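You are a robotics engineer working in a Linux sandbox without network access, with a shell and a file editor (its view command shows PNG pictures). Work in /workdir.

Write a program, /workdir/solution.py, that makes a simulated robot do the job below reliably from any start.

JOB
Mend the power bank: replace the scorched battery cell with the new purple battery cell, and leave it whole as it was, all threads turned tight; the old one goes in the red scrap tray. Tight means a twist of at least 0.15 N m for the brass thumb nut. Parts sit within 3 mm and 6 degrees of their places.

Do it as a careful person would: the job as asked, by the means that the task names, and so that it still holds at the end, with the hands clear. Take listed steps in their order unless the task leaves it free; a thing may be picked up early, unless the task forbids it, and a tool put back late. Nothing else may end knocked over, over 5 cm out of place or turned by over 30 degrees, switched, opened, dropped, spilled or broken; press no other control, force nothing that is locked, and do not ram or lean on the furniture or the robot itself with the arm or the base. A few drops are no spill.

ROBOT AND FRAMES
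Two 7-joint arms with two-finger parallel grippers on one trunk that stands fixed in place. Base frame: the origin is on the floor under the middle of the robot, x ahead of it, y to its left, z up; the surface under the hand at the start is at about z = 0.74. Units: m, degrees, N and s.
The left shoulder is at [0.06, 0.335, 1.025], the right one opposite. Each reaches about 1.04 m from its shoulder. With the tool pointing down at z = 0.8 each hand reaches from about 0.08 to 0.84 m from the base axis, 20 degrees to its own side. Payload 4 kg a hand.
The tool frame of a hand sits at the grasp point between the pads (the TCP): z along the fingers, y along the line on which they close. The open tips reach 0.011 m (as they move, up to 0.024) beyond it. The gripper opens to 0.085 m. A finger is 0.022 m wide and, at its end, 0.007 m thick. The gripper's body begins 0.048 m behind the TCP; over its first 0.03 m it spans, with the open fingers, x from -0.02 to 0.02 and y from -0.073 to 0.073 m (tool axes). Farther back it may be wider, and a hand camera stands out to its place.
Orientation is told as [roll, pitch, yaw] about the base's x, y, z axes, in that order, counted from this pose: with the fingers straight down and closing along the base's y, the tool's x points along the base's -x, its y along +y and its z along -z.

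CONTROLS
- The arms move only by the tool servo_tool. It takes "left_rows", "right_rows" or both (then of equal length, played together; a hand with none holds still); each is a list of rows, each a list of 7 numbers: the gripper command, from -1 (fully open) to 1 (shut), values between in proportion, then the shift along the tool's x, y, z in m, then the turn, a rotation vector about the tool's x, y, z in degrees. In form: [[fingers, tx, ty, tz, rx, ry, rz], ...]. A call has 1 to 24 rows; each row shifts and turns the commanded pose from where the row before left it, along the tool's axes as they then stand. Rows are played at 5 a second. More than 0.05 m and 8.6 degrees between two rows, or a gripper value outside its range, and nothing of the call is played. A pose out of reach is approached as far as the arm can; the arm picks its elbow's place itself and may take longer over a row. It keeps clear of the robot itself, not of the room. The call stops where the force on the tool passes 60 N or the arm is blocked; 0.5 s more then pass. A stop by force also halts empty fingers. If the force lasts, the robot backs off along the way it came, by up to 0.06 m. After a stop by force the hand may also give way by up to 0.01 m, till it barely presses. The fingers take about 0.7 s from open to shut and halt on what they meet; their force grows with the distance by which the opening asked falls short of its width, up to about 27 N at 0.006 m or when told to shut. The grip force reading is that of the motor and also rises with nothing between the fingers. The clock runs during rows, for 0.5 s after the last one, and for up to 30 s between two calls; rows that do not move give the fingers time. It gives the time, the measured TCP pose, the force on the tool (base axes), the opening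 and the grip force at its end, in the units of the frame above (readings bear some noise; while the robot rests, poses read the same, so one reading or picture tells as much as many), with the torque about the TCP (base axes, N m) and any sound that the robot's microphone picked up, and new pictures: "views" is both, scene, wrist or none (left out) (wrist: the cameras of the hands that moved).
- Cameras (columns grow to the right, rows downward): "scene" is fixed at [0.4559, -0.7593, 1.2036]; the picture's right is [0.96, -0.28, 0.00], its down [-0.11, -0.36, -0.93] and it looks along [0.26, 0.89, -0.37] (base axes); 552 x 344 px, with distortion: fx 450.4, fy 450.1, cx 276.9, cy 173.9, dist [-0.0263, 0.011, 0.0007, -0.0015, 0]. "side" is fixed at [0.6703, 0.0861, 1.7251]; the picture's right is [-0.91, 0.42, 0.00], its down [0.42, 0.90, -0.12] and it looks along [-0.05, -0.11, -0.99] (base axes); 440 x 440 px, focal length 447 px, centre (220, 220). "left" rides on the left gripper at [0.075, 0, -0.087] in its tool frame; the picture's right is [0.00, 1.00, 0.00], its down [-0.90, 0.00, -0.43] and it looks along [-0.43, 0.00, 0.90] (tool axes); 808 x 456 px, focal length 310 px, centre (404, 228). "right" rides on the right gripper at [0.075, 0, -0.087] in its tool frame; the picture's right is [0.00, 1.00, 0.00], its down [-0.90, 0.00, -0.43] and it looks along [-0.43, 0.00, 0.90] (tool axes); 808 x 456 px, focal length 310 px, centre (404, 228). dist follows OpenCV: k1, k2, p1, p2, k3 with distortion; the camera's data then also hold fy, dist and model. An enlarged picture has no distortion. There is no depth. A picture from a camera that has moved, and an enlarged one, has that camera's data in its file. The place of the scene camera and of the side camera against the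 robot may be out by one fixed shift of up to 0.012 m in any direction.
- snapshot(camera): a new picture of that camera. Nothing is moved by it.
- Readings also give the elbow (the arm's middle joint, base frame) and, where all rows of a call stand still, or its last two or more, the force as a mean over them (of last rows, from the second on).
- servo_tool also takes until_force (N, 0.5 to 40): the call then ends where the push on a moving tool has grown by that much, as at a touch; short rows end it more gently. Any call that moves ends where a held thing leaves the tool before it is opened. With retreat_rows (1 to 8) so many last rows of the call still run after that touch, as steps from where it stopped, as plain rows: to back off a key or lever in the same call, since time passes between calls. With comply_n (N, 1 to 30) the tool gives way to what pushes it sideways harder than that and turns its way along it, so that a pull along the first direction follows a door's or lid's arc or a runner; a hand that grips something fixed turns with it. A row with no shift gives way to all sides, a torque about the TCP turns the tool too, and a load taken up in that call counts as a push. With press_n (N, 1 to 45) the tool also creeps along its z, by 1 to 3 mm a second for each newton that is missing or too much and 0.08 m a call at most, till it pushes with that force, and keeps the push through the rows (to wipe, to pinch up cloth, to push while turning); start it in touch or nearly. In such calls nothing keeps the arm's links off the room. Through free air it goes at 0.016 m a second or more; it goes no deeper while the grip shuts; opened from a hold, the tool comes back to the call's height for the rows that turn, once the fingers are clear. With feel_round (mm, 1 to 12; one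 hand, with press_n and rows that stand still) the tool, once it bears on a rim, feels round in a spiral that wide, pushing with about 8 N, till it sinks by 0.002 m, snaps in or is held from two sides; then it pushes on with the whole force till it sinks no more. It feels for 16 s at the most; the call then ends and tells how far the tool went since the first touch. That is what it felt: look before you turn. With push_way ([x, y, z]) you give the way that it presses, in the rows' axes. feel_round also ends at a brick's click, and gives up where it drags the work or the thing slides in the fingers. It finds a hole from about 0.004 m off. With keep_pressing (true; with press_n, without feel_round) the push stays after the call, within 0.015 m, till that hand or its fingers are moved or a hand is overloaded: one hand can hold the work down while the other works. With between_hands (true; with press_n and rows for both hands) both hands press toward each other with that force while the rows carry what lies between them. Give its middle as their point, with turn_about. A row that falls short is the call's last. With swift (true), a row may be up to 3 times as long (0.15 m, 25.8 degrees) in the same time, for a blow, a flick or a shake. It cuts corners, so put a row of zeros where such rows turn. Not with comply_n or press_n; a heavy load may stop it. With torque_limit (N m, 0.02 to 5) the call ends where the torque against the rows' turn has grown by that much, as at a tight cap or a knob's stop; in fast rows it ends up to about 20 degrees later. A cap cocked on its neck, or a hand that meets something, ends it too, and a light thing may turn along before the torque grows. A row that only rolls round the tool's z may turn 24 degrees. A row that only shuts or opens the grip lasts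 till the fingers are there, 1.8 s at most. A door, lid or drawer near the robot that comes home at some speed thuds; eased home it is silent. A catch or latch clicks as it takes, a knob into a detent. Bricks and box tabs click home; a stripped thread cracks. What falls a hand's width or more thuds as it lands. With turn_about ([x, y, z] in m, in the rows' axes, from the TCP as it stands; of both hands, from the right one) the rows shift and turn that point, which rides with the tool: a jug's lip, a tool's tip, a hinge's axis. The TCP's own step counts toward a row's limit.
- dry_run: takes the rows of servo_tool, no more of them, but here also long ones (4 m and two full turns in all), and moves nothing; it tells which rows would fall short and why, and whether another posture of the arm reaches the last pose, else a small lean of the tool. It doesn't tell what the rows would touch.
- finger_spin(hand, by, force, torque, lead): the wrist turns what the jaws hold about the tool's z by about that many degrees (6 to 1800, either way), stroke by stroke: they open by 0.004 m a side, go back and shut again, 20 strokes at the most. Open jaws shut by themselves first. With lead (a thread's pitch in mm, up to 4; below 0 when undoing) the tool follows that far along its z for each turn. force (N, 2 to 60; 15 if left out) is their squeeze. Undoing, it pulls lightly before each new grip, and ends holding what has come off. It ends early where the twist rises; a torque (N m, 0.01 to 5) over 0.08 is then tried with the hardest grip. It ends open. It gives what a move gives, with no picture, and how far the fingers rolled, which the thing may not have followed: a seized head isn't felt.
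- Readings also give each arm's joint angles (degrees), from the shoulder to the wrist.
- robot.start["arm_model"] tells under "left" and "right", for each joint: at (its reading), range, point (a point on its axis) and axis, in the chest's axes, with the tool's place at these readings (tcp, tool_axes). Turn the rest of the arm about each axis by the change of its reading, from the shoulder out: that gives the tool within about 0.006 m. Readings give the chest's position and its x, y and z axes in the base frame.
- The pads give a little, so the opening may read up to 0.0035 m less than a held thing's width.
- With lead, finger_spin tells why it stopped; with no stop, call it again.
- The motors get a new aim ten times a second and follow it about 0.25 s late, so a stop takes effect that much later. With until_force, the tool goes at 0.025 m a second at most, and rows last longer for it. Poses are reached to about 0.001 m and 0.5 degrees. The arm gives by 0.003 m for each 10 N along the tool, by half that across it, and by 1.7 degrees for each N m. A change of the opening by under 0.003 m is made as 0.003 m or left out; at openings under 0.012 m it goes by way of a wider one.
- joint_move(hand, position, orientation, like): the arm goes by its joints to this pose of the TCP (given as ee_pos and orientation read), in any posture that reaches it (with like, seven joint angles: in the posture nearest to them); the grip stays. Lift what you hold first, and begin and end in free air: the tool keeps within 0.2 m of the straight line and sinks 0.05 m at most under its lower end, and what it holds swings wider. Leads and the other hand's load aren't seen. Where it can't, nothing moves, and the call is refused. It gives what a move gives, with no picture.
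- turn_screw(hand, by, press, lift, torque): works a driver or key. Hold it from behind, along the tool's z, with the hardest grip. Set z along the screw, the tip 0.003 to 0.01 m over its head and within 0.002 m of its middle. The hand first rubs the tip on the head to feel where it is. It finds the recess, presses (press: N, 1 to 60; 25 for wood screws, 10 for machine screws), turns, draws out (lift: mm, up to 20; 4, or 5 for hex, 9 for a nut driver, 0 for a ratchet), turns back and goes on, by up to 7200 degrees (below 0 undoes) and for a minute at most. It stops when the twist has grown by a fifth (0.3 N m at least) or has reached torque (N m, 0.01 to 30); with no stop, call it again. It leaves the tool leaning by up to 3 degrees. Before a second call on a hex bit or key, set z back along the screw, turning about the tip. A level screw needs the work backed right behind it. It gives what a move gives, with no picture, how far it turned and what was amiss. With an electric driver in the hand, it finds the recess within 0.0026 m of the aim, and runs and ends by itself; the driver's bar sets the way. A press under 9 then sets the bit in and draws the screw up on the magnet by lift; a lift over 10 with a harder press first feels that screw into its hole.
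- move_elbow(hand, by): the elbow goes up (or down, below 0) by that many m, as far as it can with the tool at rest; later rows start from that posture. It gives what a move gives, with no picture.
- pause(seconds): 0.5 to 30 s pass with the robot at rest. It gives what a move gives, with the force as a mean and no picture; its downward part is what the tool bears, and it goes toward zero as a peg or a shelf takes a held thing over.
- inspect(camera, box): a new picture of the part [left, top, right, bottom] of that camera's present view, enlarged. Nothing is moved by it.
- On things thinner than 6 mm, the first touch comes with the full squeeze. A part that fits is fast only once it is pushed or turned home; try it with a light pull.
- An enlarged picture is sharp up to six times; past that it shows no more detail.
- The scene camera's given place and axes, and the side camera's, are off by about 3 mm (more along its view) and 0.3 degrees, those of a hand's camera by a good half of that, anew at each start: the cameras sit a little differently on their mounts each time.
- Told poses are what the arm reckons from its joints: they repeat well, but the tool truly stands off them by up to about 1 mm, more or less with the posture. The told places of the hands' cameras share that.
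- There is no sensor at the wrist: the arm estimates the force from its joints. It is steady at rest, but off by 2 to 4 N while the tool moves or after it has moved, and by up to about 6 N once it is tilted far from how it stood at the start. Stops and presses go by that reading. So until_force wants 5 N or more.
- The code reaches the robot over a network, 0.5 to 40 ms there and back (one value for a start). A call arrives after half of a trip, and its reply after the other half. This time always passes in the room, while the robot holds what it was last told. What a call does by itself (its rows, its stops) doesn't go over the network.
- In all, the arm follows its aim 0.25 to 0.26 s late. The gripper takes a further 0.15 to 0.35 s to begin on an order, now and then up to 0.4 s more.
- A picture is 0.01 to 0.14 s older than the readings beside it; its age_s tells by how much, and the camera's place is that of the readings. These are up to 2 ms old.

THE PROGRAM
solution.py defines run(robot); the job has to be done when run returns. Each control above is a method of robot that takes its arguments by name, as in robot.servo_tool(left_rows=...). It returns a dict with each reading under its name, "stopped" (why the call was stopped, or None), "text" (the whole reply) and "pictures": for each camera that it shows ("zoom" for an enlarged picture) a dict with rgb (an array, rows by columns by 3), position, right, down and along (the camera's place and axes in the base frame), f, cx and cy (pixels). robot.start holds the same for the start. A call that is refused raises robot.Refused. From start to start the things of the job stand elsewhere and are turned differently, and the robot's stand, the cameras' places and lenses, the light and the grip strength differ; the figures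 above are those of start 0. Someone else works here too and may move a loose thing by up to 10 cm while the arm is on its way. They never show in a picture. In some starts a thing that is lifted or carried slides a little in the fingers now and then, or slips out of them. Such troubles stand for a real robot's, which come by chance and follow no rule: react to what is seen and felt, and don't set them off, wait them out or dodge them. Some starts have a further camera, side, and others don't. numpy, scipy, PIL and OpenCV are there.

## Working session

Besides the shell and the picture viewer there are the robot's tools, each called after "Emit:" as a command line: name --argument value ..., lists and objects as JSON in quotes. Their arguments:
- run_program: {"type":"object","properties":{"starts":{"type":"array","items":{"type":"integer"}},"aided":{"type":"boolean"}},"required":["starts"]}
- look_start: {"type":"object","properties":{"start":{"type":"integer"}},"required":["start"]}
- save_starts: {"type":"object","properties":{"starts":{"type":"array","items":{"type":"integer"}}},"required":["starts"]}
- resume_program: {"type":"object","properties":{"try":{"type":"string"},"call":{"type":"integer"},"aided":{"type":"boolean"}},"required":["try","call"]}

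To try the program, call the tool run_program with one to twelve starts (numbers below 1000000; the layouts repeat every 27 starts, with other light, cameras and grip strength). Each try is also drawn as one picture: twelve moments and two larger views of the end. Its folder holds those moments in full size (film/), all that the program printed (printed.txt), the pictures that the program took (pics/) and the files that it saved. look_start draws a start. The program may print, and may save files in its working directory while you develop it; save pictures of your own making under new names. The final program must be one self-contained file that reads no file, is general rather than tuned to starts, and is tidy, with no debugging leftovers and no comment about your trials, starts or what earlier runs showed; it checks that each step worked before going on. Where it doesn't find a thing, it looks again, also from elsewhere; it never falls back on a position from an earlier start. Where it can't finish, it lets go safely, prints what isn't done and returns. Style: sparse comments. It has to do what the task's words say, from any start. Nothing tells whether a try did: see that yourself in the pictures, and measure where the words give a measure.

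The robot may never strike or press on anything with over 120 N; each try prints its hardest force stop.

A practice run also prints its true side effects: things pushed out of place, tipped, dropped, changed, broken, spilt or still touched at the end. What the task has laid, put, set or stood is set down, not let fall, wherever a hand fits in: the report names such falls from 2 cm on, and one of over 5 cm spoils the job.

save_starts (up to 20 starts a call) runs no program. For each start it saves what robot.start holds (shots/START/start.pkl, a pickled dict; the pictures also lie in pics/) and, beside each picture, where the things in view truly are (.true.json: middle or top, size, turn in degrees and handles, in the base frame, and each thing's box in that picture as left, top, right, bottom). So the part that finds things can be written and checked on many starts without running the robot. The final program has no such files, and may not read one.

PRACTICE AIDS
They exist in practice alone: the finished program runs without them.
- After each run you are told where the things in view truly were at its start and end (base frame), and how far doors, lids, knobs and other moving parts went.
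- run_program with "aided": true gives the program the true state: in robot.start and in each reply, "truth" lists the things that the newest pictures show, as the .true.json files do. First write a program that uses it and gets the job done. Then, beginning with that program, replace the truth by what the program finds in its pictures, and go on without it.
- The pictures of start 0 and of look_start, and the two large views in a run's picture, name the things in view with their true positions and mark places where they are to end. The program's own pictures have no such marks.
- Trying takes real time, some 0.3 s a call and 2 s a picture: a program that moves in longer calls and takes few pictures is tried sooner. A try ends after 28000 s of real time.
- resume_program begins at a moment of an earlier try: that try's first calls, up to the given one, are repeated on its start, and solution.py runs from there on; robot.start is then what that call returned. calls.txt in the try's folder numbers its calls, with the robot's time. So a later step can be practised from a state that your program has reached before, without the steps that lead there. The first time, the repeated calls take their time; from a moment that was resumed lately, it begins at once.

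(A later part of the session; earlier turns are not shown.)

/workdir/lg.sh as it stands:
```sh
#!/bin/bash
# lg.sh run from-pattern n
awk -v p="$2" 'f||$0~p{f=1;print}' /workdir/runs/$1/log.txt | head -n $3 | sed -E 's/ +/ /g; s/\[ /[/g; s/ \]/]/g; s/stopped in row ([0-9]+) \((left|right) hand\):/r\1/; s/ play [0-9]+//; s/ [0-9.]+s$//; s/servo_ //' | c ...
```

```bash
cd /workdir; for s in 5 21 0 13; do echo == $s; awk '/>> load_cell/{f=1} f' runs/017_start$s/log.txt | grep -E 'fit#.*score (0\.[0-5])|!!|-> off_seat|-> press_cell' | sed -E 's/ +/ /g; s/\[ /[/g; s/ \]/]/g; s/ [0-9.]+s$//' | cut -c1-210 | awk '!/!!/ || $0!~/(put_on|load_cell|bring_home|park)/' | head -30; done
```

```text
== 5
[240 576.9] -> press_cell 1.0
[242 576.9] fit#55 new cell pic [34, 33] play 6 score 0.43 [655.71 10.29 758.73 -0.08 0.02 0.25] moved [0.4 0.1 0.48 -0.08 0.02 0.29] ERR [0.7 0.3 0.7] yaw 0.2 tilt 0
[242 576.9] -> off_seat inf
[248 587.2] fit#61 tray pic [35] play 9 score 0.55 [736.47 201.43 747.65 0.11 -0.01 0.27] moved [-1.15 -0.33 2.65 0.11 -0.01 0.22] ERR [-0.5 1.4 2.2] yaw 0.3 tilt 0
[260 619.8] !! set_down something is in the way of the new cell
[266 629.3] fit#70 new cell pic [38] play 9 score 0.33 [559.33 233.39 757.81 -1.2 0. 179.95] moved [-0.17 -0.25 3.51 -1.2 0. -0.14] ERR [0.3 -0.6 -0.2] yaw -0.1 tilt 0
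[266 629.3] !! set_down the new cell does not lie where it was put
[266 629.3] !! recover the new cell does not lie where it was put
[273 637.9] fit#74 bank pic [39] play 9 score 0.04 [646.35 10.01 743.62 -0.01 -0.03 -2.34] moved [-8.87 0.12 -1.38 -0.01 -0.03 -2.41] ERR [87.3 -224. -1.9] yaw -1.3 tilt 0
[277 657.8] fit#78 tray pic [39] play 9 score 0.50 [736.63 200.56 748.61 0.01 -0.03 0.22] moved [0.16 -0.87 3.61 0.01 -0.03 -0.06] ERR [-1.4 0.6 3.1] yaw 0.2 tilt 0
[286 683.8] !! set_down something is in the way of the new cell
[292 691.3] fit#87 new cell pic [45] play 9 score 0.33 [655.11 33.64 757.26 -1.1 0.01 -179.51] moved [-0.11 0.17 2.96 -1.1 0.01 0.4] ERR [0.1 -1.4 -0.7] yaw 0.5 tilt 0
[292 691.3] !! set_down the new cell does not lie where it was put
[292 691.3] !! recover the new cell does not lie where it was put
[297 697.7] fit#90 new cell pic [47] play 9 score 0.54 [654.31 33.68 754.81 2.75 -0.12 -179.29] moved [0.06 0.07 -0.16 2.71 -0.12 0.23] ERR [-0.7 -1.3 -3.2] yaw 0.7 tilt 0
[297 697.7] fit#91 bank pic [46] play 9 score 0.03 [558.5 233.98 745.09 0.05 0.01 -1.] moved [-0.74 0.48 0.09 0.05 0.01 -0.69] ERR [-96.5 199. -0.4] yaw -1.0 tilt 0
[301 716.5] fit#97 cover pic [46] play 9 score 0.00 [576.61 -85.88 744.99 0. -0. -0.14] moved [-3.41 -6.27 -0.01 0. -0. -0.33] ERR [-12.4 139.1 0.5] yaw 19.9 tilt 0
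[320 772.7] !! set_down something is in the way of the new cell
[326 780.1] fit#107 new cell pic [53] play 9 score 0.33 [556.64 -47.16 757.86 -1.2 0. -179.75] moved [-0.21 0.7 3.56 -1.2 0. 0.16] ERR [0.6 -1.2 -0.1] yaw 0.3 tilt 0
[326 780.1] !! set_down the new cell does not lie where it was put
== 21
[249 574.3] -> press_cell 1.0
[251 574.3] fit#53 new cell pic [34, 33] play 6 score 0.41 [604.81 -38.94 759.24 -0.24 0.02 0.56] moved [0.22 -0.32 0.99 -0.24 0.02 0.03] ERR [-0.2 0.1 1.2] yaw 0.6 tilt 0
[251 574.3] -> off_seat inf
[274 610.7] -> off_seat 1.31
[304 645.4] -> off_seat 1.6
[317 661.6] fit#81 bank pic [50, 51] play 9 score 0.27 [601.54 -43.17 745.36 0.03 -0.01 -0.43] moved [-3.55 -3.85 0.36 0.03 -0.01 -1.07] ERR [-2.5 -3.2 -0.1] yaw -0.4 tilt 0
[317 661.6] !! line_up the bank is not where it was
[337 689.2] fit#92 bank pic [55, 56] play 9 score 0.00 [605.91 -43.24 745.32 0. 0. 0.49] moved [1.32 -3.81 0.32 0. 0. -0.11] ERR [1.9 -3.2 -0.2] yaw 0.5 tilt 0
[337 689.2] !! line_up the bank is not where it was
[348 707.1] fit#101 cover pic [59] play 9 score 0.00 [536.36 -47.51 745. 0. -0. 2.86] moved [7.82 -8.11 0. 0. -0. 2.81] ERR [-13.6 70.5 0.5] yaw 2.9 tilt 0
[348 707.1] !! close_on the cover is not where it was
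[352 713.4] fit#105 cover pic [60] play 9 score 0.00 [527.09 -38.5 747.4 -0.02 0.07 0.25] moved [-1.44 0.9 2.4 -0.02 0.07 0.2] ERR [-22.9 79.5 2.9] yaw 0.2 tilt 0
[369 751.2] fit#114 bank pic [64, 65] play 9 score 0.45 [604.11 -43.25 745.8 0.01 0. 0.19] moved [-0.21 -3.89 0.8 0.01 0. -0.29] ERR [0.1 -3.3 0.3] yaw 0.2 tilt 0
[369 751.2] !! line_up the bank is not where it was
[404 795.8] fit#129 bank pic [73, 74] play 9 score 0.56 [600.15 -38.73 744.76 0. -0. -2.05] moved [-0.58 0.48 -0.24 0. -0. -0.78] ERR [-3.9 0.3 -0.7] yaw -2.1 tilt 0
[472 876.6] fit#148 bank pic [86, 87] play 9 score 0.56 [601.39 -39.17 746.63 0.01 -0.03 -0.88] moved [1.33 0.04 1.63 0.01 -0.03 0.94] ERR [-2.6 -0.2 1.1] yaw -1.9 tilt 0
[491 898.0] fit#152 bank pic [90, 91] play 9 score 0.20 [601.64 -39.38 745.57 0.01 0. 0.62] moved [0.92 -0.29 0.57 0.01 0. 2.01] ERR [-2.4 -0.4 0.1] yaw 0.6 tilt 0
[491 898.0] !! line_up the bank is not where it was
== 0
[224 532.1] fit#51 new cell pic [31] play 9 score 0.52 [851.69 -231.91 743.84 -1.49 -0.29 -34.93] moved [2.14 -3.13 -4.04 -5.71 -0.3 -0.23] ERR [0.7 -1.9 -5.2] yaw 0.1 tilt 80
[246 566.9] fit#55 bank pic [34, 35] play 9 score 0.28 [653.72 -39.49 744.74 -0.01 0.01 3.97] moved [0.25 0.99 -0.26 -0.01 0.01 3.95] ERR [-0.3 1.5 -0.8] yaw 4.0 tilt 0
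[246 566.9] !! line_up the bank is not where it was
[260 591.5] !! close_on something is in the fingers' way at the new cell
[264 597.7] fit#77 new cell pic [39] play 9 score 0.00 [775.74 -176.38 757.78 0.46 -0. 0.44] moved [0.49 6.67 3.48 0.46 -0. 0.34] ERR [10.7 -22.4 3.8] yaw 0.4 tilt 76
[275 618.4] !! set_down the new cell slipped from the fingers
[308 669.3] fit#97 new cell pic [50, 49] play 7 score 0.38 [617.5 -39.21 792.05 -0.1 0. 0.21] moved [-0. 0.32 0.74 0. 0. -0.09] ERR [-0.5 -0.2 1.] yaw 0.2 tilt 75
[308 669.3] !! line_up the new cell does not sit well in the fingers
[343 723.6] -> press_cell 1.0
[345 723.6] fit#112 new cell pic [57, 56] play 6 score 0.41 [653.75 -40.52 758.63 0.08 -0. 0.27] moved [0.17 -0.64 0.38 0.08 -0. -0.05] ERR [-0.3 0.5 0.6] yaw 0.3 tilt 77
[345 723.6] -> off_seat inf
[372 763.8] -> off_seat 1.4
[382 780.3] !! line_up the board slipped from the fingers
[392 796.8] fit#132 board pic [67] play 270 score 0.42 [597.43 -5.89 748.69 -0.11 -0.02 -1.48] moved [12.43 -92.85 3.69 -0.11 -0.02 -1.08] ERR [-2.6 -15.9 -31.] yaw -1.5 tilt 0
[395 810.2] fit#133 board pic [68] play 20 score 0.44 [597.63 11.88 748.2 -0.03 -0. -1.34] moved [-0.26 17.77 -0.45 0.08 0.01 0.14] ERR [-2.4 1.9 -31.5] yaw -1.3 tilt 0
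[396 810.2] fit#134 board pic [69] play 9 score 0.22 [597.59 12.79 749.29 -2.08 3.21 1.95] moved [-0.06 0.91 1.09 -2.05 3.21 3.29] ERR [-2.2 2.9 -30.4] yaw 2.1 tilt 0
[420 846.0] -> off_seat 1.7
[444 878.8] fit#154 bank pic [80, 81] play 9 score 0.12 [652.96 -42.54 745.05 0.01 -0.01 1.61] moved [-0.9 -1.98 0.05 0.01 -0.01 1.2] ERR [19. -1.5 -7.5] yaw 1.6 tilt 39
[444 878.8] !! line_up the bank is not where it was
[446 881.8] !! set_down something is in the way of the cover
[446 881.8] !! recover something is in the way of the cover
[453 894.7] fit#155 cover pic [82] play 9 score 0.50 [726.25 -62.77 744.14 0.02 -0.01 -179.62] moved [-0.14 0.32 -0.86 0.02 -0.01 0.28] ERR [0.3 0.2 -0.4] yaw 0.4 tilt 0
[456 899.6] fit#156 bank pic [83] play 9 score 0.20 [648.05 -38.36 745.27 0.03 -0.08 4.37] moved [-5.78 2.22 0.27 0.03 -0.08 3.96] ERR [36. 2.6 6.8] yaw 5.4 tilt 95
[456 899.6] fit#157 bank pic [83] play 270 score 0.35 [617.92 -40.23 745.45 0.17 -0.11 -1.12] moved [-35.92 0.57 0.45 0.17 -0.11 -1.53] ERR [5.9 0.7 6.9] yaw -0.1 tilt 95
[456 899.6] fit#158 bank pic [83] play 20 score 0.35 [617.91 -40.25 745.38 0.29 -0.24 -1.12] moved [-0.01 -0.02 -0.07 0.12 -0.12 0.] ERR [5.8 0.6 6.9] yaw -0.1 tilt 95
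[459 914.7] fit#166 cover pic [84] play 9 score 0.50 [726.4 -62.89 744. 0.01 -0. -179.66] moved [-0.35 0.9 -1. 0.01 -0. -0.14] ERR [0.4 0.1 -0.5] yaw 0.3 tilt 0
[469 929.4] fit#168 bank pic [85, 86] play 9 score 0.50 [611.08 -40.03 746.6 0.05 -0.02 -2.2] moved [-6.23 0.13 1.6 0.05 -0.02 -1.26] ERR [-0.9 0.9 8.1] yaw -1.2 tilt 95
[479 940.0] fit#170 bank pic [87, 88] play 9 score 0.38 [612.42 -40.18 745.18 0.01 -0. -0.69] moved [1.35 -0.1 0.18 0.01 -0. 1.51] ERR [0.4 0.8 6.7] yaw 0.3 tilt 95
[479 940.0] !! line_up the bank is not where it was
[487 952.9] fit#172 bank pic [90] play 9 score 0.48 [617.3 -40.28 745.84 0.06 -0.58 -1.14] moved [6.23 -0.01 0.84 0.06 -0.58 1.06] ERR [5.1 0.7 7.3] yaw -0.1 tilt 95
== 13
[263 587.9] -> press_cell 1.0
[265 587.9] fit#56 new cell pic [37, 36] play 6 score 0.42 [655.96 111.09 760.38 -0.64 -0.02 0.04] moved [0.4 -0.59 2.13 -0.64 -0.02 -0.08] ERR [-0. 0.1 2.4] yaw 0.0 tilt 148
[265 587.9] -> off_seat inf
[270 594.9] fit#69 scorched cell pic [38] play 9 score 0.52 [695.09 317.61 757.89 -0.74 0.04 -93.49] moved [0.08 -0.08 0.26 1.02 0.01 1.04] ERR [0.1 -0.4 -0.1] yaw 1.5 tilt 0
[290 623.7] -> off_seat 1.4
[313 651.2] -> off_seat 1.16
[326 667.6] fit#82 bank pic [51, 52] play 9 score 0.48 [651.95 111.57 746.35 0.04 -0.01 -2.18] moved [-4.8 0.63 1.35 0.04 -0.01 -2.19] ERR [-4.1 0.6 0.8] yaw -2.2 tilt 0
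[326 667.6] !! line_up the bank is not where it was
[354 703.6] fit#95 bank pic [58, 59] play 9 score 0.38 [658.12 111.8 743.91 -0.01 -0. 0.45] moved [0.26 0.08 -1.09 -0.01 -0. 0.26] ERR [2.1 0.8 -1.6] yaw 0.5 tilt 0
[354 703.6] !! line_up the bank is not where it was
[362 715.6] fit#103 scorched cell pic [61] play 9 score 0.46 [695.52 317.58 758.13 0.18 -0. -93.76] moved [-0.36 0.39 -0.47 1.03 -0. -0.02] ERR [0.5 -0.4 0.1] yaw 1.2 tilt 0
[364 718.6] fit#104 scorched cell pic [62] play 270 score 0.50 [695.71 317.15 756.73 0. -0. -94.93] moved [0.06 0.61 2.43 0. -0. -1.18] ERR [0.7 -0.9 -1.3] yaw 0.1 tilt 0
[364 718.6] fit#105 scorched cell pic [62] play 20 score 0.52 [695.82 317.16 758.11 0.01 -0. -94.96] moved [-0.02 0.11 1.38 0.01 0. -0.03] ERR [0.8 -0.8 0.1] yaw 0.0 tilt 0
[435 981.3] -> off_seat 1.94
[487 1242.8] -> off_seat 0.89
```

```bash
cd /workdir && ./lg.sh 017_start5 '>> press_cell' 50 220; cat rv.py
```

```text
[235 569.1] >> press_cell right
[236 570.2] R 3 [655.4 17.6 811.] [0.3, -0.1, 89.7] F [2.1, -0.3, 0.6] gap 28.1 q7 -109.9 
[237 571.5] R 1 [655.4 17.3 811.8] [0.1, -0.6, 89.7] F [2.2, -0.3, -0.4] gap 0.0 q7 -109.5 
[237 571.5] >> lower
[238 574.5] R 11 {'until_force': 25} [655.2 17.4 791.1] [-0.1, -0.5, 89.6] F [2.5, -0.3, 2.5] gap 0.0 q7 -109.2 r11 TOUCH 
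[238 574.5] -> lower -0.61
[239 575.6] R 3 [655.3 17.5 830.] [-0.2, -0.5, 89.6] F [1.8, -2.0, 0.5] gap 0.0 q7 -110.2 
[240 576.9] R 1 [655.3 17.6 830.] [-0.2, -0.5, 89.6] F [1.8, -2.0, 0.6] gap 28.1 q7 -110.2 
[240 576.9] -> press_cell 1.0
[240 576.9] >> off_seat new cell right
[242 576.9] fit#55 new cell pic [34, 33] score 0.43 [655.71 10.29 758.73 -0.08 0.02 0.25] moved [0.4 0.1 0.48 -0.08 0.02 0.29] ERR [0.7 0.3 0.7] yaw 0.2 tilt 0
[242 576.9] fit#56 bank pic [33, 34] score 0.79 [655.75 10.19 745.29 0.22 -0.11 -0.04] moved [0.44 0.4 0.29 0.22 -0.11 -0.] ERR [0.7 0.1 -0.2] yaw -0.0 tilt 0
[242 576.9] -> off_seat inf
[242 576.9] !! load_cell the new cell does not sit right
[242 576.9] >> recover
[243 579.1] R 4 [654.9 18.1 880.3] [-0.2, -0.5, 89.6] F [1.6, -0.2, -1.5] gap 28.1 q7 -111.7 
[243 579.1] >> review
[244 582.6] R 14 [441. -399.5 981.2] [0.4, 0.1, -180.0] F [2.6, 0.1, 0.4] gap 28.1 q7 15.9 
[245 585.8] L 12 [628.6 35.9 981.7] [5.5, 10.7, -179.1] F [0.8, -0.8, 2.0] gap 28.5 q7 -30.6 
[246 587.2] L 1 [628.4 36. 981.9] [5.5, 10.7, -179.1] F [0.9, -0.6, 2.1] gap 85.0 q7 -30.6 
[247 587.2] >> find new cell
[247 587.2] fit#57 new cell pic [35] score 0.63 [654.94 9.79 755.45 -0.01 0. 0.35] moved [-0.81 -0.8 1.15 -0.01 0. 0.39] ERR [-0.1 -0.2 -2.6] yaw 0.3 tilt 0
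[247 587.2] fit#58 new cell pic [35] score 0.64 [654.97 9.85 755.86 -0.01 0. 0.35] moved [0.04 0.06 0.42 -0. 0. 0.] ERR [-0. -0.1 -2.1] yaw 0.3 tilt 0
[248 587.2] fit#59 new cell pic [36] score 0.94 [654.92 9.84 756.15 0.12 0. 0.32] moved [-0.05 -0.01 0.29 0.13 0. -0.03] ERR [-0.1 -0.2 -1.8] yaw 0.3 tilt 0
[248 587.2] fit#60 bank pic [35] score 0.73 [655.22 9.9 745.24 -0.02 -0.13 0.07] moved [-0.53 -0.29 0.24 -0.02 -0.13 0.12] ERR [0.2 -0.1 -0.3] yaw 0.1 tilt 0
[248 587.2] fit#61 tray pic [35] score 0.55 [736.47 201.43 747.65 0.11 -0.01 0.27] moved [-1.15 -0.33 2.65 0.11 -0.01 0.22] ERR [-0.5 1.4 2.2] yaw 0.3 tilt 0
[248 587.2] fit#62 cradle pic [35] score 1.00 [725.68 -190.85 744.64 -0.05 0. 0.24] moved [1.11 -0.95 -0.36 -0.05 0. 0.22] ERR [0.7 -0.8 0.1] yaw 0.2 tilt 0
[248 587.2] fit#63 cover pic [35] score 1.00 [579.44 -79.05 744.19 -0.18 -0.03 0.14] moved [-0.42 -0.67 -0.81 -0.18 -0.03 0.01] ERR [-0.6 0. -0.3] yaw 0.1 tilt 0
[248 587.2] fit#64 retainer pic [35] score 1.00 [590.46 176.25 744.48 -0.12 0.08 0.27] moved [-0.63 -0.39 -0.52 -0.12 0.08 -0.04] ERR [-0.5 0.3 -0.5] yaw 0.3 tilt 0
[248 587.2] fit#65 board pic [35] score 0.95 [721.79 58.37 745.4 0.06 0. 0.06] moved [-0.54 0.92 0.4 0.06 0. 0.35] ERR [-0.2 0.4 0.7] yaw 0.1 tilt 0
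[248 587.2] fit#66 nut pic [35] score 1.00 [718.73 -102.35 743.37 0.02 0.01 -4.89] moved [0.59 -0.38 -1.63 0.02 0.01 -0.1] ERR [-0.3 -0.3 -1.1] yaw 30.1 tilt 0
[248 587.2] fit#67 nut pic [35] score 0.92 [653.14 201.76 742.75 -0.02 -0.01 4.96] moved [-0.02 0.73 -2.25 -0.02 -0.01 -0.45] ERR [-0.9 0.8 -1.8] yaw -0.0 tilt 0
[248 587.2] fit#68 scorched cell pic [35] score 0.73 [736.63 203.69 756.57 0.28 0. -149.89] moved [0. -0.41 2.27 0.28 0. -0.03] ERR [-0.4 0.7 -1.4] yaw 0.1 tilt 0
[248 587.2] >> load_cell
[248 587.2] >> choose_grip new cell
[248 587.2] grip -2.8 left [-0. -0. 18.69 180. 0. -90.] 28
[248 587.2] >> close_on new cell
[248 587.2] >> choose_grip new cell
[248 587.2] grip -2.8 left [-0. -0. 18.69 180. 0. -90.] 28
[249 601.9] L 1 [628.4 36. 981.9] [5.5, 10.7, -179.1] F [1.0, -0.7, 2.2] gap 27.7 q7 -30.6 
[250 605.2] L 14 [656.8 10.7 822.7] [-0.4, -0.1, 90.5] F [-1.1, -0.2, 3.8] gap 27.7 q7 52.6 
[251 605.2] fit#69 new cell pic [37] score 1.00 [655.29 10.4 757.28 0. 0. 0.34] moved [0.37 0.56 2.98 0. 0. 0.02] ERR [0.3 0.4 -0.7] yaw 0.3 tilt 0
[252 606.5] L 3 [657.2 12. 798.1] [-0.4, -0.1, 90.7] F [-0.2, 0.0, 2.5] gap 27.7 q7 52.2 
[253 607.4] L 2 [655.4 9.9 798.7] [-0.4, -0.1, 90.6] F [0.2, 0.2, 1.1] gap 27.7 q7 52.0 
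[254 608.3] L 2 [655.4 10. 798.4] [-0.4, -0.1, 90.6] F [0.2, 0.2, 1.1] gap 27.7 q7 52.0 
[255 609.2] L 2 [656.2 11.1 797.5] [-0.4, -0.1, 90.7] F [0.8, -0.1, 2.8] gap 27.7 q7 52.0 
[256 611.5] L 9 {'until_force': 6} [655.7 11. 772.7] [-0.4, -0.1, 90.6] F [0.3, 0.8, 4.8] gap 27.7 q7 51.7 
[257 612.9] L 1 [655.5 11. 772.7] [-0.4, -0.2, 90.7] F [-0.7, 0.3, 5.1] gap 17.9 q7 51.7 
[257 612.9] >> park left
[257 612.9] >> set_down left
"""rv.py RUN ids... : overlay recorded fits (id suffix 'r' = refit with the present code)"""
exec(open('/workdir/dev.py').read())
def shapes(filled): return {'mat':mat_shape(),'bank':base_shape(filled),'tray':tray_shape(),'cradle':cradle_shape(),'cover':cover_shape(),'retainer':retainer_shape(),'board':board_shape(),'nut':nut_shape(),'scorched cell':cell_shape('brown'),'new cell':cell_shape('purple'),'?':fingertip_shape(85.2)}
def unpack(L):
    out=[]
    for n,sol,P in L:
        s=Shape();s.solids=sol;out.append((s,P))
    return out
def record(run,i):
    r=pickle.load(open(f'/workdir/runs/{run}/fits.pkl','rb'))[i]
    files=[f for f in sorted(glob.glob(f'/workdir/runs/{run}/pics/*.png'),key=lambda f:int(f.split('/')[-1].split('_')[0])) if '/000_' not in f]
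    r['V']=[View(load(files[k-1]),c,unpack(b)) for k,c,b in r['views']];r['shape']=shapes(r['filled'])[r['name']];r['O']=unpack(r['others'])
    return r
def refit(r): return fit(r['shape'],r['T0'],r['V'],r['play'],r['swing'],r['slack'],others=r['O'],taken=r['taken'])
if __name__=='__main__':
    ims=[];run=None
    for a in sys.argv[1:]:
        if '_' in a: run=a;continue
        r=record(run,int(a.rstrip('r')));T,s=refit(r) if a[-1]=='r' else (r['T'],r['score'])
        print(run,a,r['name'],round(s,2),sh(T))
        for v in r['V']:
            v.blockers+=r['O'];im=draw(v,[(r['shape'],T)],900/v.size[0]);cv2.putText(im,f"{run[-7:]} {a} {r['name']} {s:.2f}",(5,20),0,.6,(255,255,0),2);ims.append(im)
    save(ims,cols=min(2,len(ims)))
```

```bash
cd /workdir && python rv.py 017_start5 55 017_start21 81 017_start0 55
```

```text
017_start5 55 new cell 0.43 [655.71  10.29 758.73  -0.08   0.02   0.25]
017_start21 81 bank 0.27 [601.54 -43.17 745.36   0.03  -0.01  -0.43]
017_start0 55 bank 0.28 [653.72 -39.49 744.74  -0.01   0.01   3.97]
```

View /tmp/m.png

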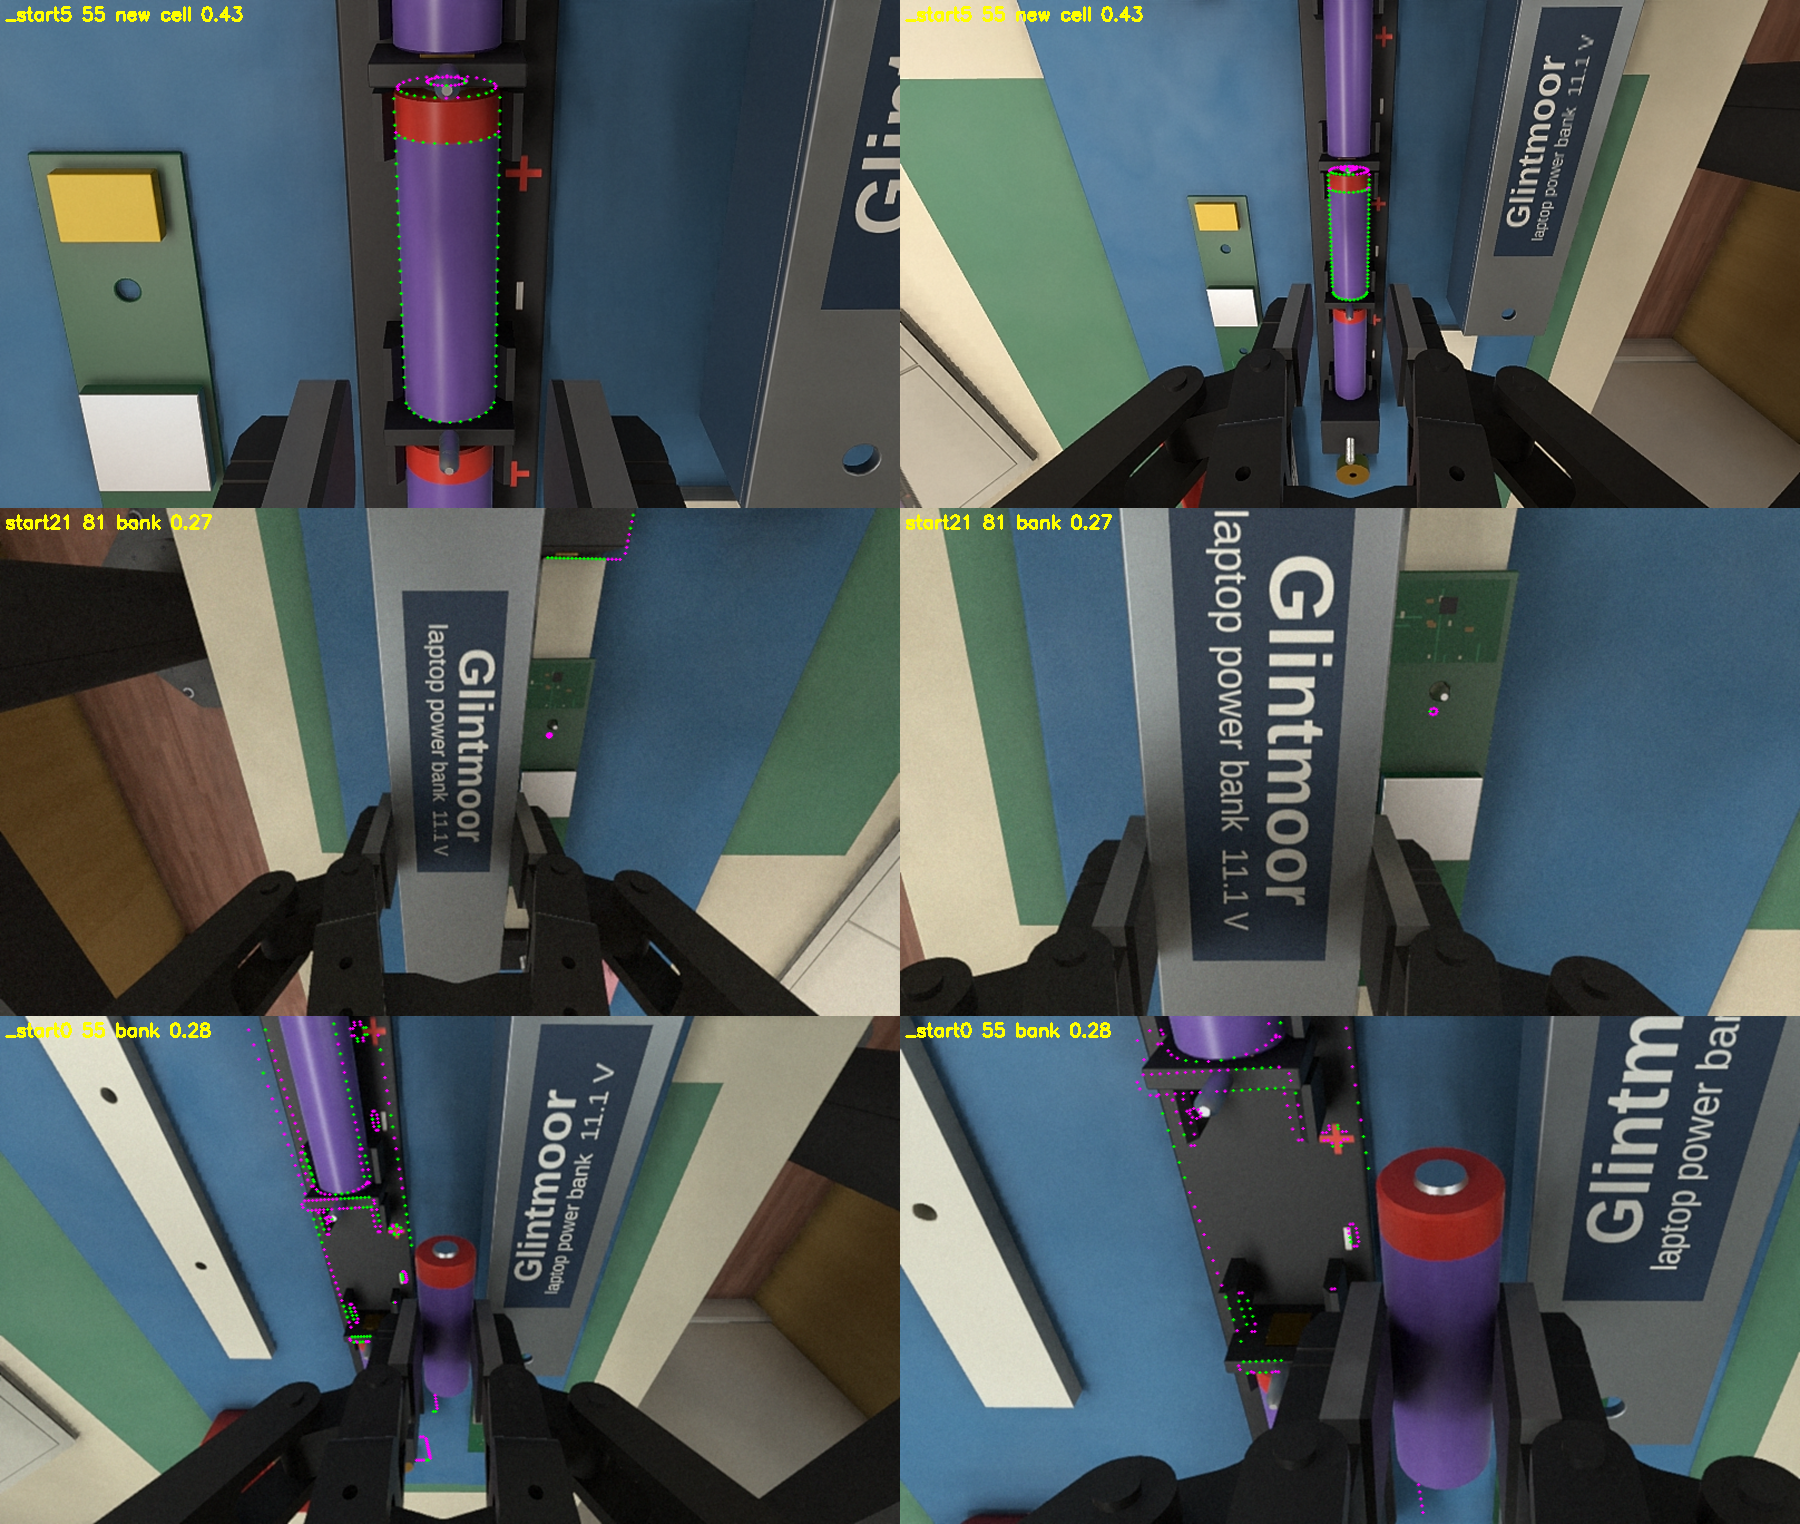

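```bash
cd /workdir && awk '/>> put_on cover/{f=1} f' runs/017_start0/log.txt | head -32 | sed -E 's/ +/ /g; s/\[ /[/g; s/ \]/]/g; s/ [0-9.]+s$//; s/servo_ //' | cut -c1-200; python rv.py 017_start0 152 153
```

```text
[420 846.0] >> put_on cover
[420 846.0] >> choose_grip cover
[420 846.0] grip 7.4 right [0. 12. 36.82 180. 0. 90.] 51
[420 846.0] >> close_on cover
[420 846.0] >> choose_grip cover
[420 846.0] grip 7.4 right [0. 12. 36.82 180. 0. 90.] 51
[421 848.0] R 1 [439.8 -401.2 979.5] [-0.4, 0.2, -179.5] F [-1.2, 0.9, 0.1] gap 51.2 q7 11.7 
[422 852.2] L 14 [438.5 400.3 977.6] [0.5, -0.3, -179.5] F [0.5, -0.3, 0.6] gap 36.7 q7 9.4 
[423 855.5] R 14 [580.3 -114.1 833.1] [0.1, 0.5, -89.5] F [0.2, 0.4, 0.3] gap 51.2 q7 55.0 
[424 855.5] fit#150 cover pic [77] play 9 score 1.00 [582.75 -127.83 745.53 -0.25 0.01 0.11] moved [0.24 -0.63 0.53 -0.25 0.01 -0.04] ERR [-0.2 0.2 1.] yaw 0.1 tilt 0
[425 856.9] R 3 [579.8 -114.2 807.8] [0.0, 0.4, -89.4] F [-1.1, 0.3, 1.6] gap 51.2 q7 54.5 
[426 857.8] R 2 [582.9 -116. 807.1] [0.1, 0.5, -89.9] F [-0.9, 0.1, -0.6] gap 51.2 q7 54.4 
[427 858.7] R 2 [582.9 -115.9 807.3] [0.1, 0.5, -89.9] F [-1.0, 0.2, -0.5] gap 51.2 q7 54.4 
[428 859.6] R 2 [581.9 -115.6 807.2] [-0.1, 0.0, -89.9] F [0.0, 0.6, 1.0] gap 51.2 q7 54.1 
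[429 861.9] R 9 {'until_force': 6} [582.6 -115.8 782.] [-0.1, 0.0, -89.9] F [1.3, 0.6, 0.1] gap 51.2 q7 53.6 
[430 863.8] R 1 [582.6 -115.9 782.] [0.0, 0.0, -89.9] F [1.3, 1.0, -0.2] gap 39.9 q7 53.5 
[430 863.8] >> bring_home right
[430 863.8] >> line_up right
[431 865.1] R 4 [582.9 -115.8 811.2] [0.0, 0.0, -89.9] F [-0.6, 0.9, -1.8] gap 39.9 q7 54.2 
[432 866.8] R 6 [605.7 -28.8 834.5] [0.3, -0.2, -89.5] F [1.0, -0.8, -0.8] gap 39.9 q7 51.0 
[434 866.8] fit#151 cover pic [79, 78] play 7 score 0.88 [605.88 -41.08 798.42 -1.11 0.07 0.44] moved [-0.11 -0.16 0.7 -0.91 0.37 -0.06] ERR [-0.1 0.3 0.9] yaw -0.6 tilt 0
[434 866.8] fit#152 bank pic [78, 79] play 9 score 0.75 [653.85 -40.55 746.79 0.03 -0.01 0.41] moved [0.03 0.22 1.79 0.03 -0.01 0.09] ERR [-0.2 0.4 1.3] yaw 0.4 tilt 0
[434 866.8] held [-0.15 11.5 38.1 179.62 -0.94 90.06] nominal [0. 12. 36.82 180. 0. 90.] tool [653.62 -29.05 787.1 179.62 -0.94 90.46]
[435 869.3] R 7 [653.3 -28.3 826.1] [0.6, 0.7, -89.4] F [0.5, 0.3, -0.1] gap 39.9 q7 55.3 
[436 870.4] R 3 [653.3 -28.6 823.] [0.6, 0.7, -89.4] F [0.4, 0.2, 1.1] gap 39.9 q7 55.3 
[437 871.3] R 2 [653.3 -28.7 822.6] [0.6, 0.7, -89.4] F [0.3, 0.0, 1.3] gap 39.9 q7 55.3 
[438 872.2] R 2 [653.3 -28.7 822.7] [0.6, 0.7, -89.4] F [0.4, 0.1, 1.2] gap 39.9 q7 55.3 
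[439 873.2] R 2 [654. -29.9 822.3] [0.6, 0.7, -89.4] F [0.3, 0.9, -0.6] gap 39.9 q7 55.4 
[439 873.2] >> lower
[440 875.6] R 12 {'until_force': 6} [654.1 -29.1 791.4] [0.4, 1.7, -89.4] F [0.1, -0.4, 0.3] gap 39.9 q7 55.5 stopped in row 9 (right hand): TOUCH 
[440 875.6] -> lower 4.3
[440 875.6] >> line_up right
017_start0 152 bank 0.75 [653.85 -40.55 746.79   0.03  -0.01   0.41]
017_start0 153 cover 0.88 [607.15 -42.29 801.72  -5.49  -0.13   0.47]
```

```bash
cd /workdir && awk '/>> put_on cover/{f=1} f' runs/017_start0/log.txt | sed -n 33,45p | sed -E 's/ +/ /g; s/\[ /[/g; s/ \]/]/g; s/ [0-9.]+s$//; s/servo_ //' | cut -c1-200; for s in 13 21; do echo == $s; awk '/>> put_on cover/{f=1} f' runs/017_start$s/log.txt | grep -E 'fit#.*(cover|bank).*pic \[[0-9]+, |held|TOUCH|-> lower|!! line' | sed -E 's/ +/ /g; s/\[ /[/g; s/ \]/]/g; s/ [0-9.]+s$//; s/servo_ //; s/moved \[[^]]*\]//; s/nominal \[[^]]*\]//' | cut -c1-170 | head -34; done
```

```text
[441 876.9] R 4 [654.2 -28.2 838.] [0.6, 0.7, -89.4] F [1.5, 0.0, -2.5] gap 39.9 q7 55.6 
[442 878.8] R 7 [606.8 -28.8 836.5] [0.5, 0.2, -89.5] F [1.4, 0.0, -1.3] gap 39.9 q7 51.3 
[444 878.8] fit#153 cover pic [81, 80] play 7 score 0.88 [607.15 -42.29 801.72 -5.49 -0.13 0.47] moved [0.03 -1.54 3.15 -4.75 -0.01 0.03] ERR [0.1 0.4 1.1] yaw 0.5 tilt 4
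[444 878.8] fit#154 bank pic [80, 81] play 9 score 0.12 [652.96 -42.54 745.05 0.01 -0.01 1.61] moved [-0.9 -1.98 0.05 0.01 -0.01 1.2] ERR [19. -1.5 -7.5] yaw 1.6 tilt 39
[444 878.8] !! line_up the bank is not where it was
[444 878.8] !! bring_home the bank is not where it was
[444 878.8] !! put_on the bank is not where it was
[444 878.8] >> recover
[444 878.8] >> park right
[444 878.8] >> set_down right
[445 880.8] R 4 [578.3 -28.8 813.] [0.4, 0.1, -89.9] F [1.0, 0.1, -1.4] gap 39.9 q7 48.1 
[445 880.8] >> lower
[446 881.8] R 10 {'until_force': 6} [578. -28.5 810.4] [0.4, 0.2, -89.9] F [-0.3, 0.5, 0.1] gap 39.9 q7 48.0 stopped in row 2 (right hand): TOUCH 
== 13
[326 667.6] fit#81 cover pic [52, 51] play 7 score 0.91 [609.92 110.13 798.85 -0.98 -0.33 -0.08]  ERR [-0.2 -0.6 1.3] yaw -0.1 tilt 0
[326 667.6] fit#82 bank pic [51, 52] play 9 score 0.48 [651.95 111.57 746.35 0.04 -0.01 -2.18]  ERR [-4.1 0.6 0.8] yaw -2.2 tilt 0
[326 667.6] !! line_up the bank is not where it was
[328 672.2] L 10 {'until_force': 6} [582.8 120.2 781.5] [-0.1, 0.1, -90.0] F [0.2, 0.5, 2.2] gap 40.0 q7 -101.5 stopped in row 10 (left hand): TOUCH 
[328 672.2] -> lower -0.32
[345 694.1] fit#92 cover pic [57, 56] play 7 score 0.88 [608.13 111.08 799.15 -0.53 -0.11 -0.17]  ERR [0.1 0.2 0.6] yaw -0.2 tilt 0
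[345 694.1] fit#93 bank pic [56, 57] play 9 score 0.62 [657.86 111.72 743.79 -0.01 0. 0.2]  ERR [1.9 0.7 -1.7] yaw 0.2 tilt 0
[345 694.1] held [-0.01 12.33 34.55 -179.89 -0.32 90.17]  tool [657.81 124.04 783.55 -179.89 -0.32 90.37]
[350 700.6] L 12 {'until_force': 6} [658.2 123.8 817.3] [0.0, -0.1, -89.7] F [0.6, -1.5, 1.6] gap 40.0 q7 -100.7 stopped in row 3 (left hand): TOUCH 
[350 700.6] -> lower 33.75
[354 703.6] fit#94 cover pic [59, 58] play 7 score 0.93 [610.12 111.61 796.4 0.58 0.04 0.71]  ERR [0.1 -0.6 0.9] yaw -0.3 tilt 1
[354 703.6] fit#95 bank pic [58, 59] play 9 score 0.38 [658.12 111.8 743.91 -0.01 -0. 0.45]  ERR [2.1 0.8 -1.6] yaw 0.5 tilt 0
[354 703.6] !! line_up the bank is not where it was
[356 708.0] L 10 {'until_force': 6} [582.2 122.3 781.4] [0.1, 0.5, -89.4] F [1.2, -0.7, 1.8] gap 40.0 q7 -101.2 stopped in row 9 (left hand): TOUCH 
[356 708.0] -> lower 1.85
[376 736.0] fit#108 cover pic [66, 65] play 7 score 0.95 [610. 110.34 798.3 -0.73 -0.22 0.13]  ERR [-0.1 -0.4 0.8] yaw 0.1 tilt 0
[376 736.0] fit#109 bank pic [65, 66] play 9 score 0.88 [655.85 111.44 746.62 0.06 -0.02 -0.1]  ERR [-0.2 0.4 1.1] yaw -0.1 tilt 0
[376 736.0] held [0.04 12.08 38.18 -179.6 -1.19 90.06]  tool [655.92 123.52 787.18 -179.6 -1.19 89.96]
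[382 745.2] -> lower -1.08
[398 767.7] fit#112 cover pic [68, 69] play 9 score 0.94 [655.26 112.21 749. 0.24 -0.14 0.12]  ERR [0.2 0.1 0.5] yaw 0.1 tilt 0
[398 767.7] held [-0.02 -0.1 25.86 179.86 -0.47 34.12]  tool [655.47 -10.11 814.86 179.86 -0.47 33.31]
[403 774.7] R 6 {'until_force': 6} [656. -10.1 815.9] [0.0, 0.3, -146.9] F [-2.3, -1.5, 1.4] gap 24.8 q7 11.6 stopped in row 6 (right hand): TOUCH 
[403 774.7] -> lower 1.04
[435 981.3] fit#117 cover pic [72, 73] play 9 score 0.95 [654.74 112.65 747.31 0.05 -0.02 0.4]  ERR [-1.3 1.6 -1.2] yaw 0.4 tilt 0
[451 1002.6] fit#120 cover pic [75, 76] play 9 score 0.94 [655.85 110.67 749.7 -0.66 -0.09 0.4]  ERR [-0.2 -0.1 1.2] yaw 0.4 tilt 0
[451 1002.6] held [0.05 0.99 25.18 179.29 -0.61 2.06]  tool [655.14 231.74 814.18 179.29 -0.61 9.69]
[457 1010.6] L 6 {'until_force': 6} [655.5 232. 815.7] [0.7, 0.4, -170.6] F [1.0, 0.0, 1.4] gap 24.8 q7 -18.1 stopped in row 6 (left hand): TOUCH 
[457 1010.6] -> lower 1.52
[487 1242.8] fit#125 cover pic [79, 80] play 9 score 0.76 [655.88 111.78 749.45 -0.35 -0.21 0.68]  ERR [0.8 -0.1 0.9] yaw 0.7 tilt 0
== 21
[317 661.6] fit#80 cover pic [51, 50] play 7 score 0.95 [558.05 -39.63 797.46 -0.74 0.07 0.64]  ERR [0.1 0.6 -0.] yaw 0.6 tilt 0
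[317 661.6] fit#81 bank pic [50, 51] play 9 score 0.27 [601.54 -43.17 745.36 0.03 -0.01 -0.43]  ERR [-2.5 -3.2 -0.1] yaw -0.4 tilt 0
[317 661.6] !! line_up the bank is not where it was
[319 666.1] R 10 {'until_force': 6} [529.2 -28. 782.2] [0.1, -0.4, -89.9] F [0.8, -0.2, 3.0] gap 40.0 q7 42.6 stopped in row 10 (right hand): TOUCH 
[319 666.1] -> lower 0.38
[337 689.2] fit#91 cover pic [56, 55] play 7 score 0.89 [558.42 -39.87 798.86 -0.88 -0.08 0.63]  ERR [0.4 0.4 0.4] yaw 0.6 tilt 0
[337 689.2] fit#92 bank pic [55, 56] play 9 score 0.00 [605.91 -43.24 745.32 0. 0. 0.49]  ERR [1.9 -3.2 -0.2] yaw 0.5 tilt 0
[337 689.2] !! line_up the bank is not where it was
[339 693.9] R 10 {'until_force': 6} [528.6 -27.9 781.4] [-0.1, 0.2, -90.0] F [1.1, -0.7, 2.2] gap 40.0 q7 43.1 stopped in row 10 (right hand): TOUCH 
[339 693.9] -> lower -0.42
[369 751.2] fit#113 cover pic [65, 64] play 7 score 0.94 [556.51 -39.47 797.26 -0.69 0.27 0.57]  ERR [-0.4 0.7 -0.2] yaw -0.4 tilt 0
[369 751.2] fit#114 bank pic [64, 65] play 9 score 0.45 [604.11 -43.25 745.8 0.01 0. 0.19]  ERR [0.1 -3.3 0.3] yaw 0.2 tilt 0
[369 751.2] !! line_up the bank is not where it was
[371 755.7] R 10 {'until_force': 6} [528.5 -28.3 782.1] [-0.1, 0.1, -89.8] F [-1.1, -0.4, 1.2] gap 40.0 q7 43.6 stopped in row 10 (right hand): TOUCH 
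[371 755.7] -> lower 0.28
[387 777.2] fit#124 cover pic [70, 69] play 7 score 0.92 [557.32 -39.58 797.93 -0.87 0. 0.71]  ERR [0.3 -0.3 0.4] yaw -0.3 tilt 0
[387 777.2] fit#125 bank pic [69, 70] play 9 score 0.78 [600.53 -39.27 744.82 -0.01 0. -1.6]  ERR [-3.5 0.7 -0.7] yaw -1.6 tilt 0
[387 777.2] held [-0.07 11.54 36.47 179.9 -0.76 89.99]  tool [600.79 -27.74 785.47 179.9 -0.76 88.4]
[393 784.8] R 12 {'until_force': 6} [600.9 -27.6 817.7] [0.2, 0.1, -91.5] F [-0.7, 0.3, 3.3] gap 40.0 q7 48.9 stopped in row 3 (right hand): TOUCH 
[393 784.8] -> lower 32.23
[397 787.9] fit#126 cover pic [72, 71] play 7 score 0.93 [553.09 -38.3 797.35 0.61 0.12 -1.63]  ERR [0.1 -0.5 0.9] yaw 0.4 tilt 1
[397 787.9] fit#127 bank pic [71, 72] play 9 score 0.67 [600.71 -39.22 746.36 0.03 -0.01 -1.27]  ERR [-3.3 0.8 0.9] yaw -1.3 tilt 0
[397 787.9] held [-0.1 11.45 37.99 179.87 -0.73 90.03]  tool [600.87 -27.76 786.99 179.87 -0.73 88.76]
[400 792.7] R 12 {'until_force': 6} [601. -27.7 817.4] [0.1, 0.3, -91.2] F [-0.8, -2.5, 2.7] gap 40.0 q7 49.3 stopped in row 3 (right hand): TOUCH 
[400 792.7] -> lower 30.41
[404 795.8] fit#128 cover pic [74, 73] play 7 score 0.93 [553.09 -37.94 798.76 0.76 0.37 -1.32]  ERR [0.2 -0.2 0.3] yaw -0.3 tilt 1
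[404 795.8] fit#129 bank pic [73, 74] play 9 score 0.56 [600.15 -38.73 744.76 0. -0. -2.05]  ERR [-3.9 0.3 -0.7] yaw -2.1 tilt 0
[404 795.8] held [-0.09 11.43 36.35 179.73 -0.94 90.03]  tool [600.47 -27.3 785.35 179.73 -0.94 87.97]
[410 803.4] R 12 {'until_force': 6} [601.2 -26.3 817.8] [0.4, 0.7, -92.1] F [0.4, -0.8, 3.9] gap 40.0 q7 48.4 stopped in row 3 (right hand): TOUCH 
[410 803.4] -> lower 32.45
[414 806.5] fit#130 cover pic [76, 75] play 7 score 0.96 [551.96 -37.2 797.93 0.23 0.29 -2.13]  ERR [0. -0.3 0.4] yaw -0.1 tilt 1
[414 806.5] fit#131 bank pic [75, 76] play 9 score 0.78 [600.57 -39.22 745.42 -0. 0. -1.56]  ERR [-3.4 -0.2 -0.1] yaw -1.6 tilt 0
[414 806.5] held [-0.06 11.36 36.95 179.82 -1.17 90.03]  tool [600.82 -27.86 785.95 179.82 -1.17 88.48]
[420 814.1] R 12 {'until_force': 6} [600.7 -28.4 818.] [0.3, 1.0, -91.4] F [0.6, 0.4, 2.5] gap 40.0 q7 49.3 stopped in row 3 (right hand): TOUCH 
```

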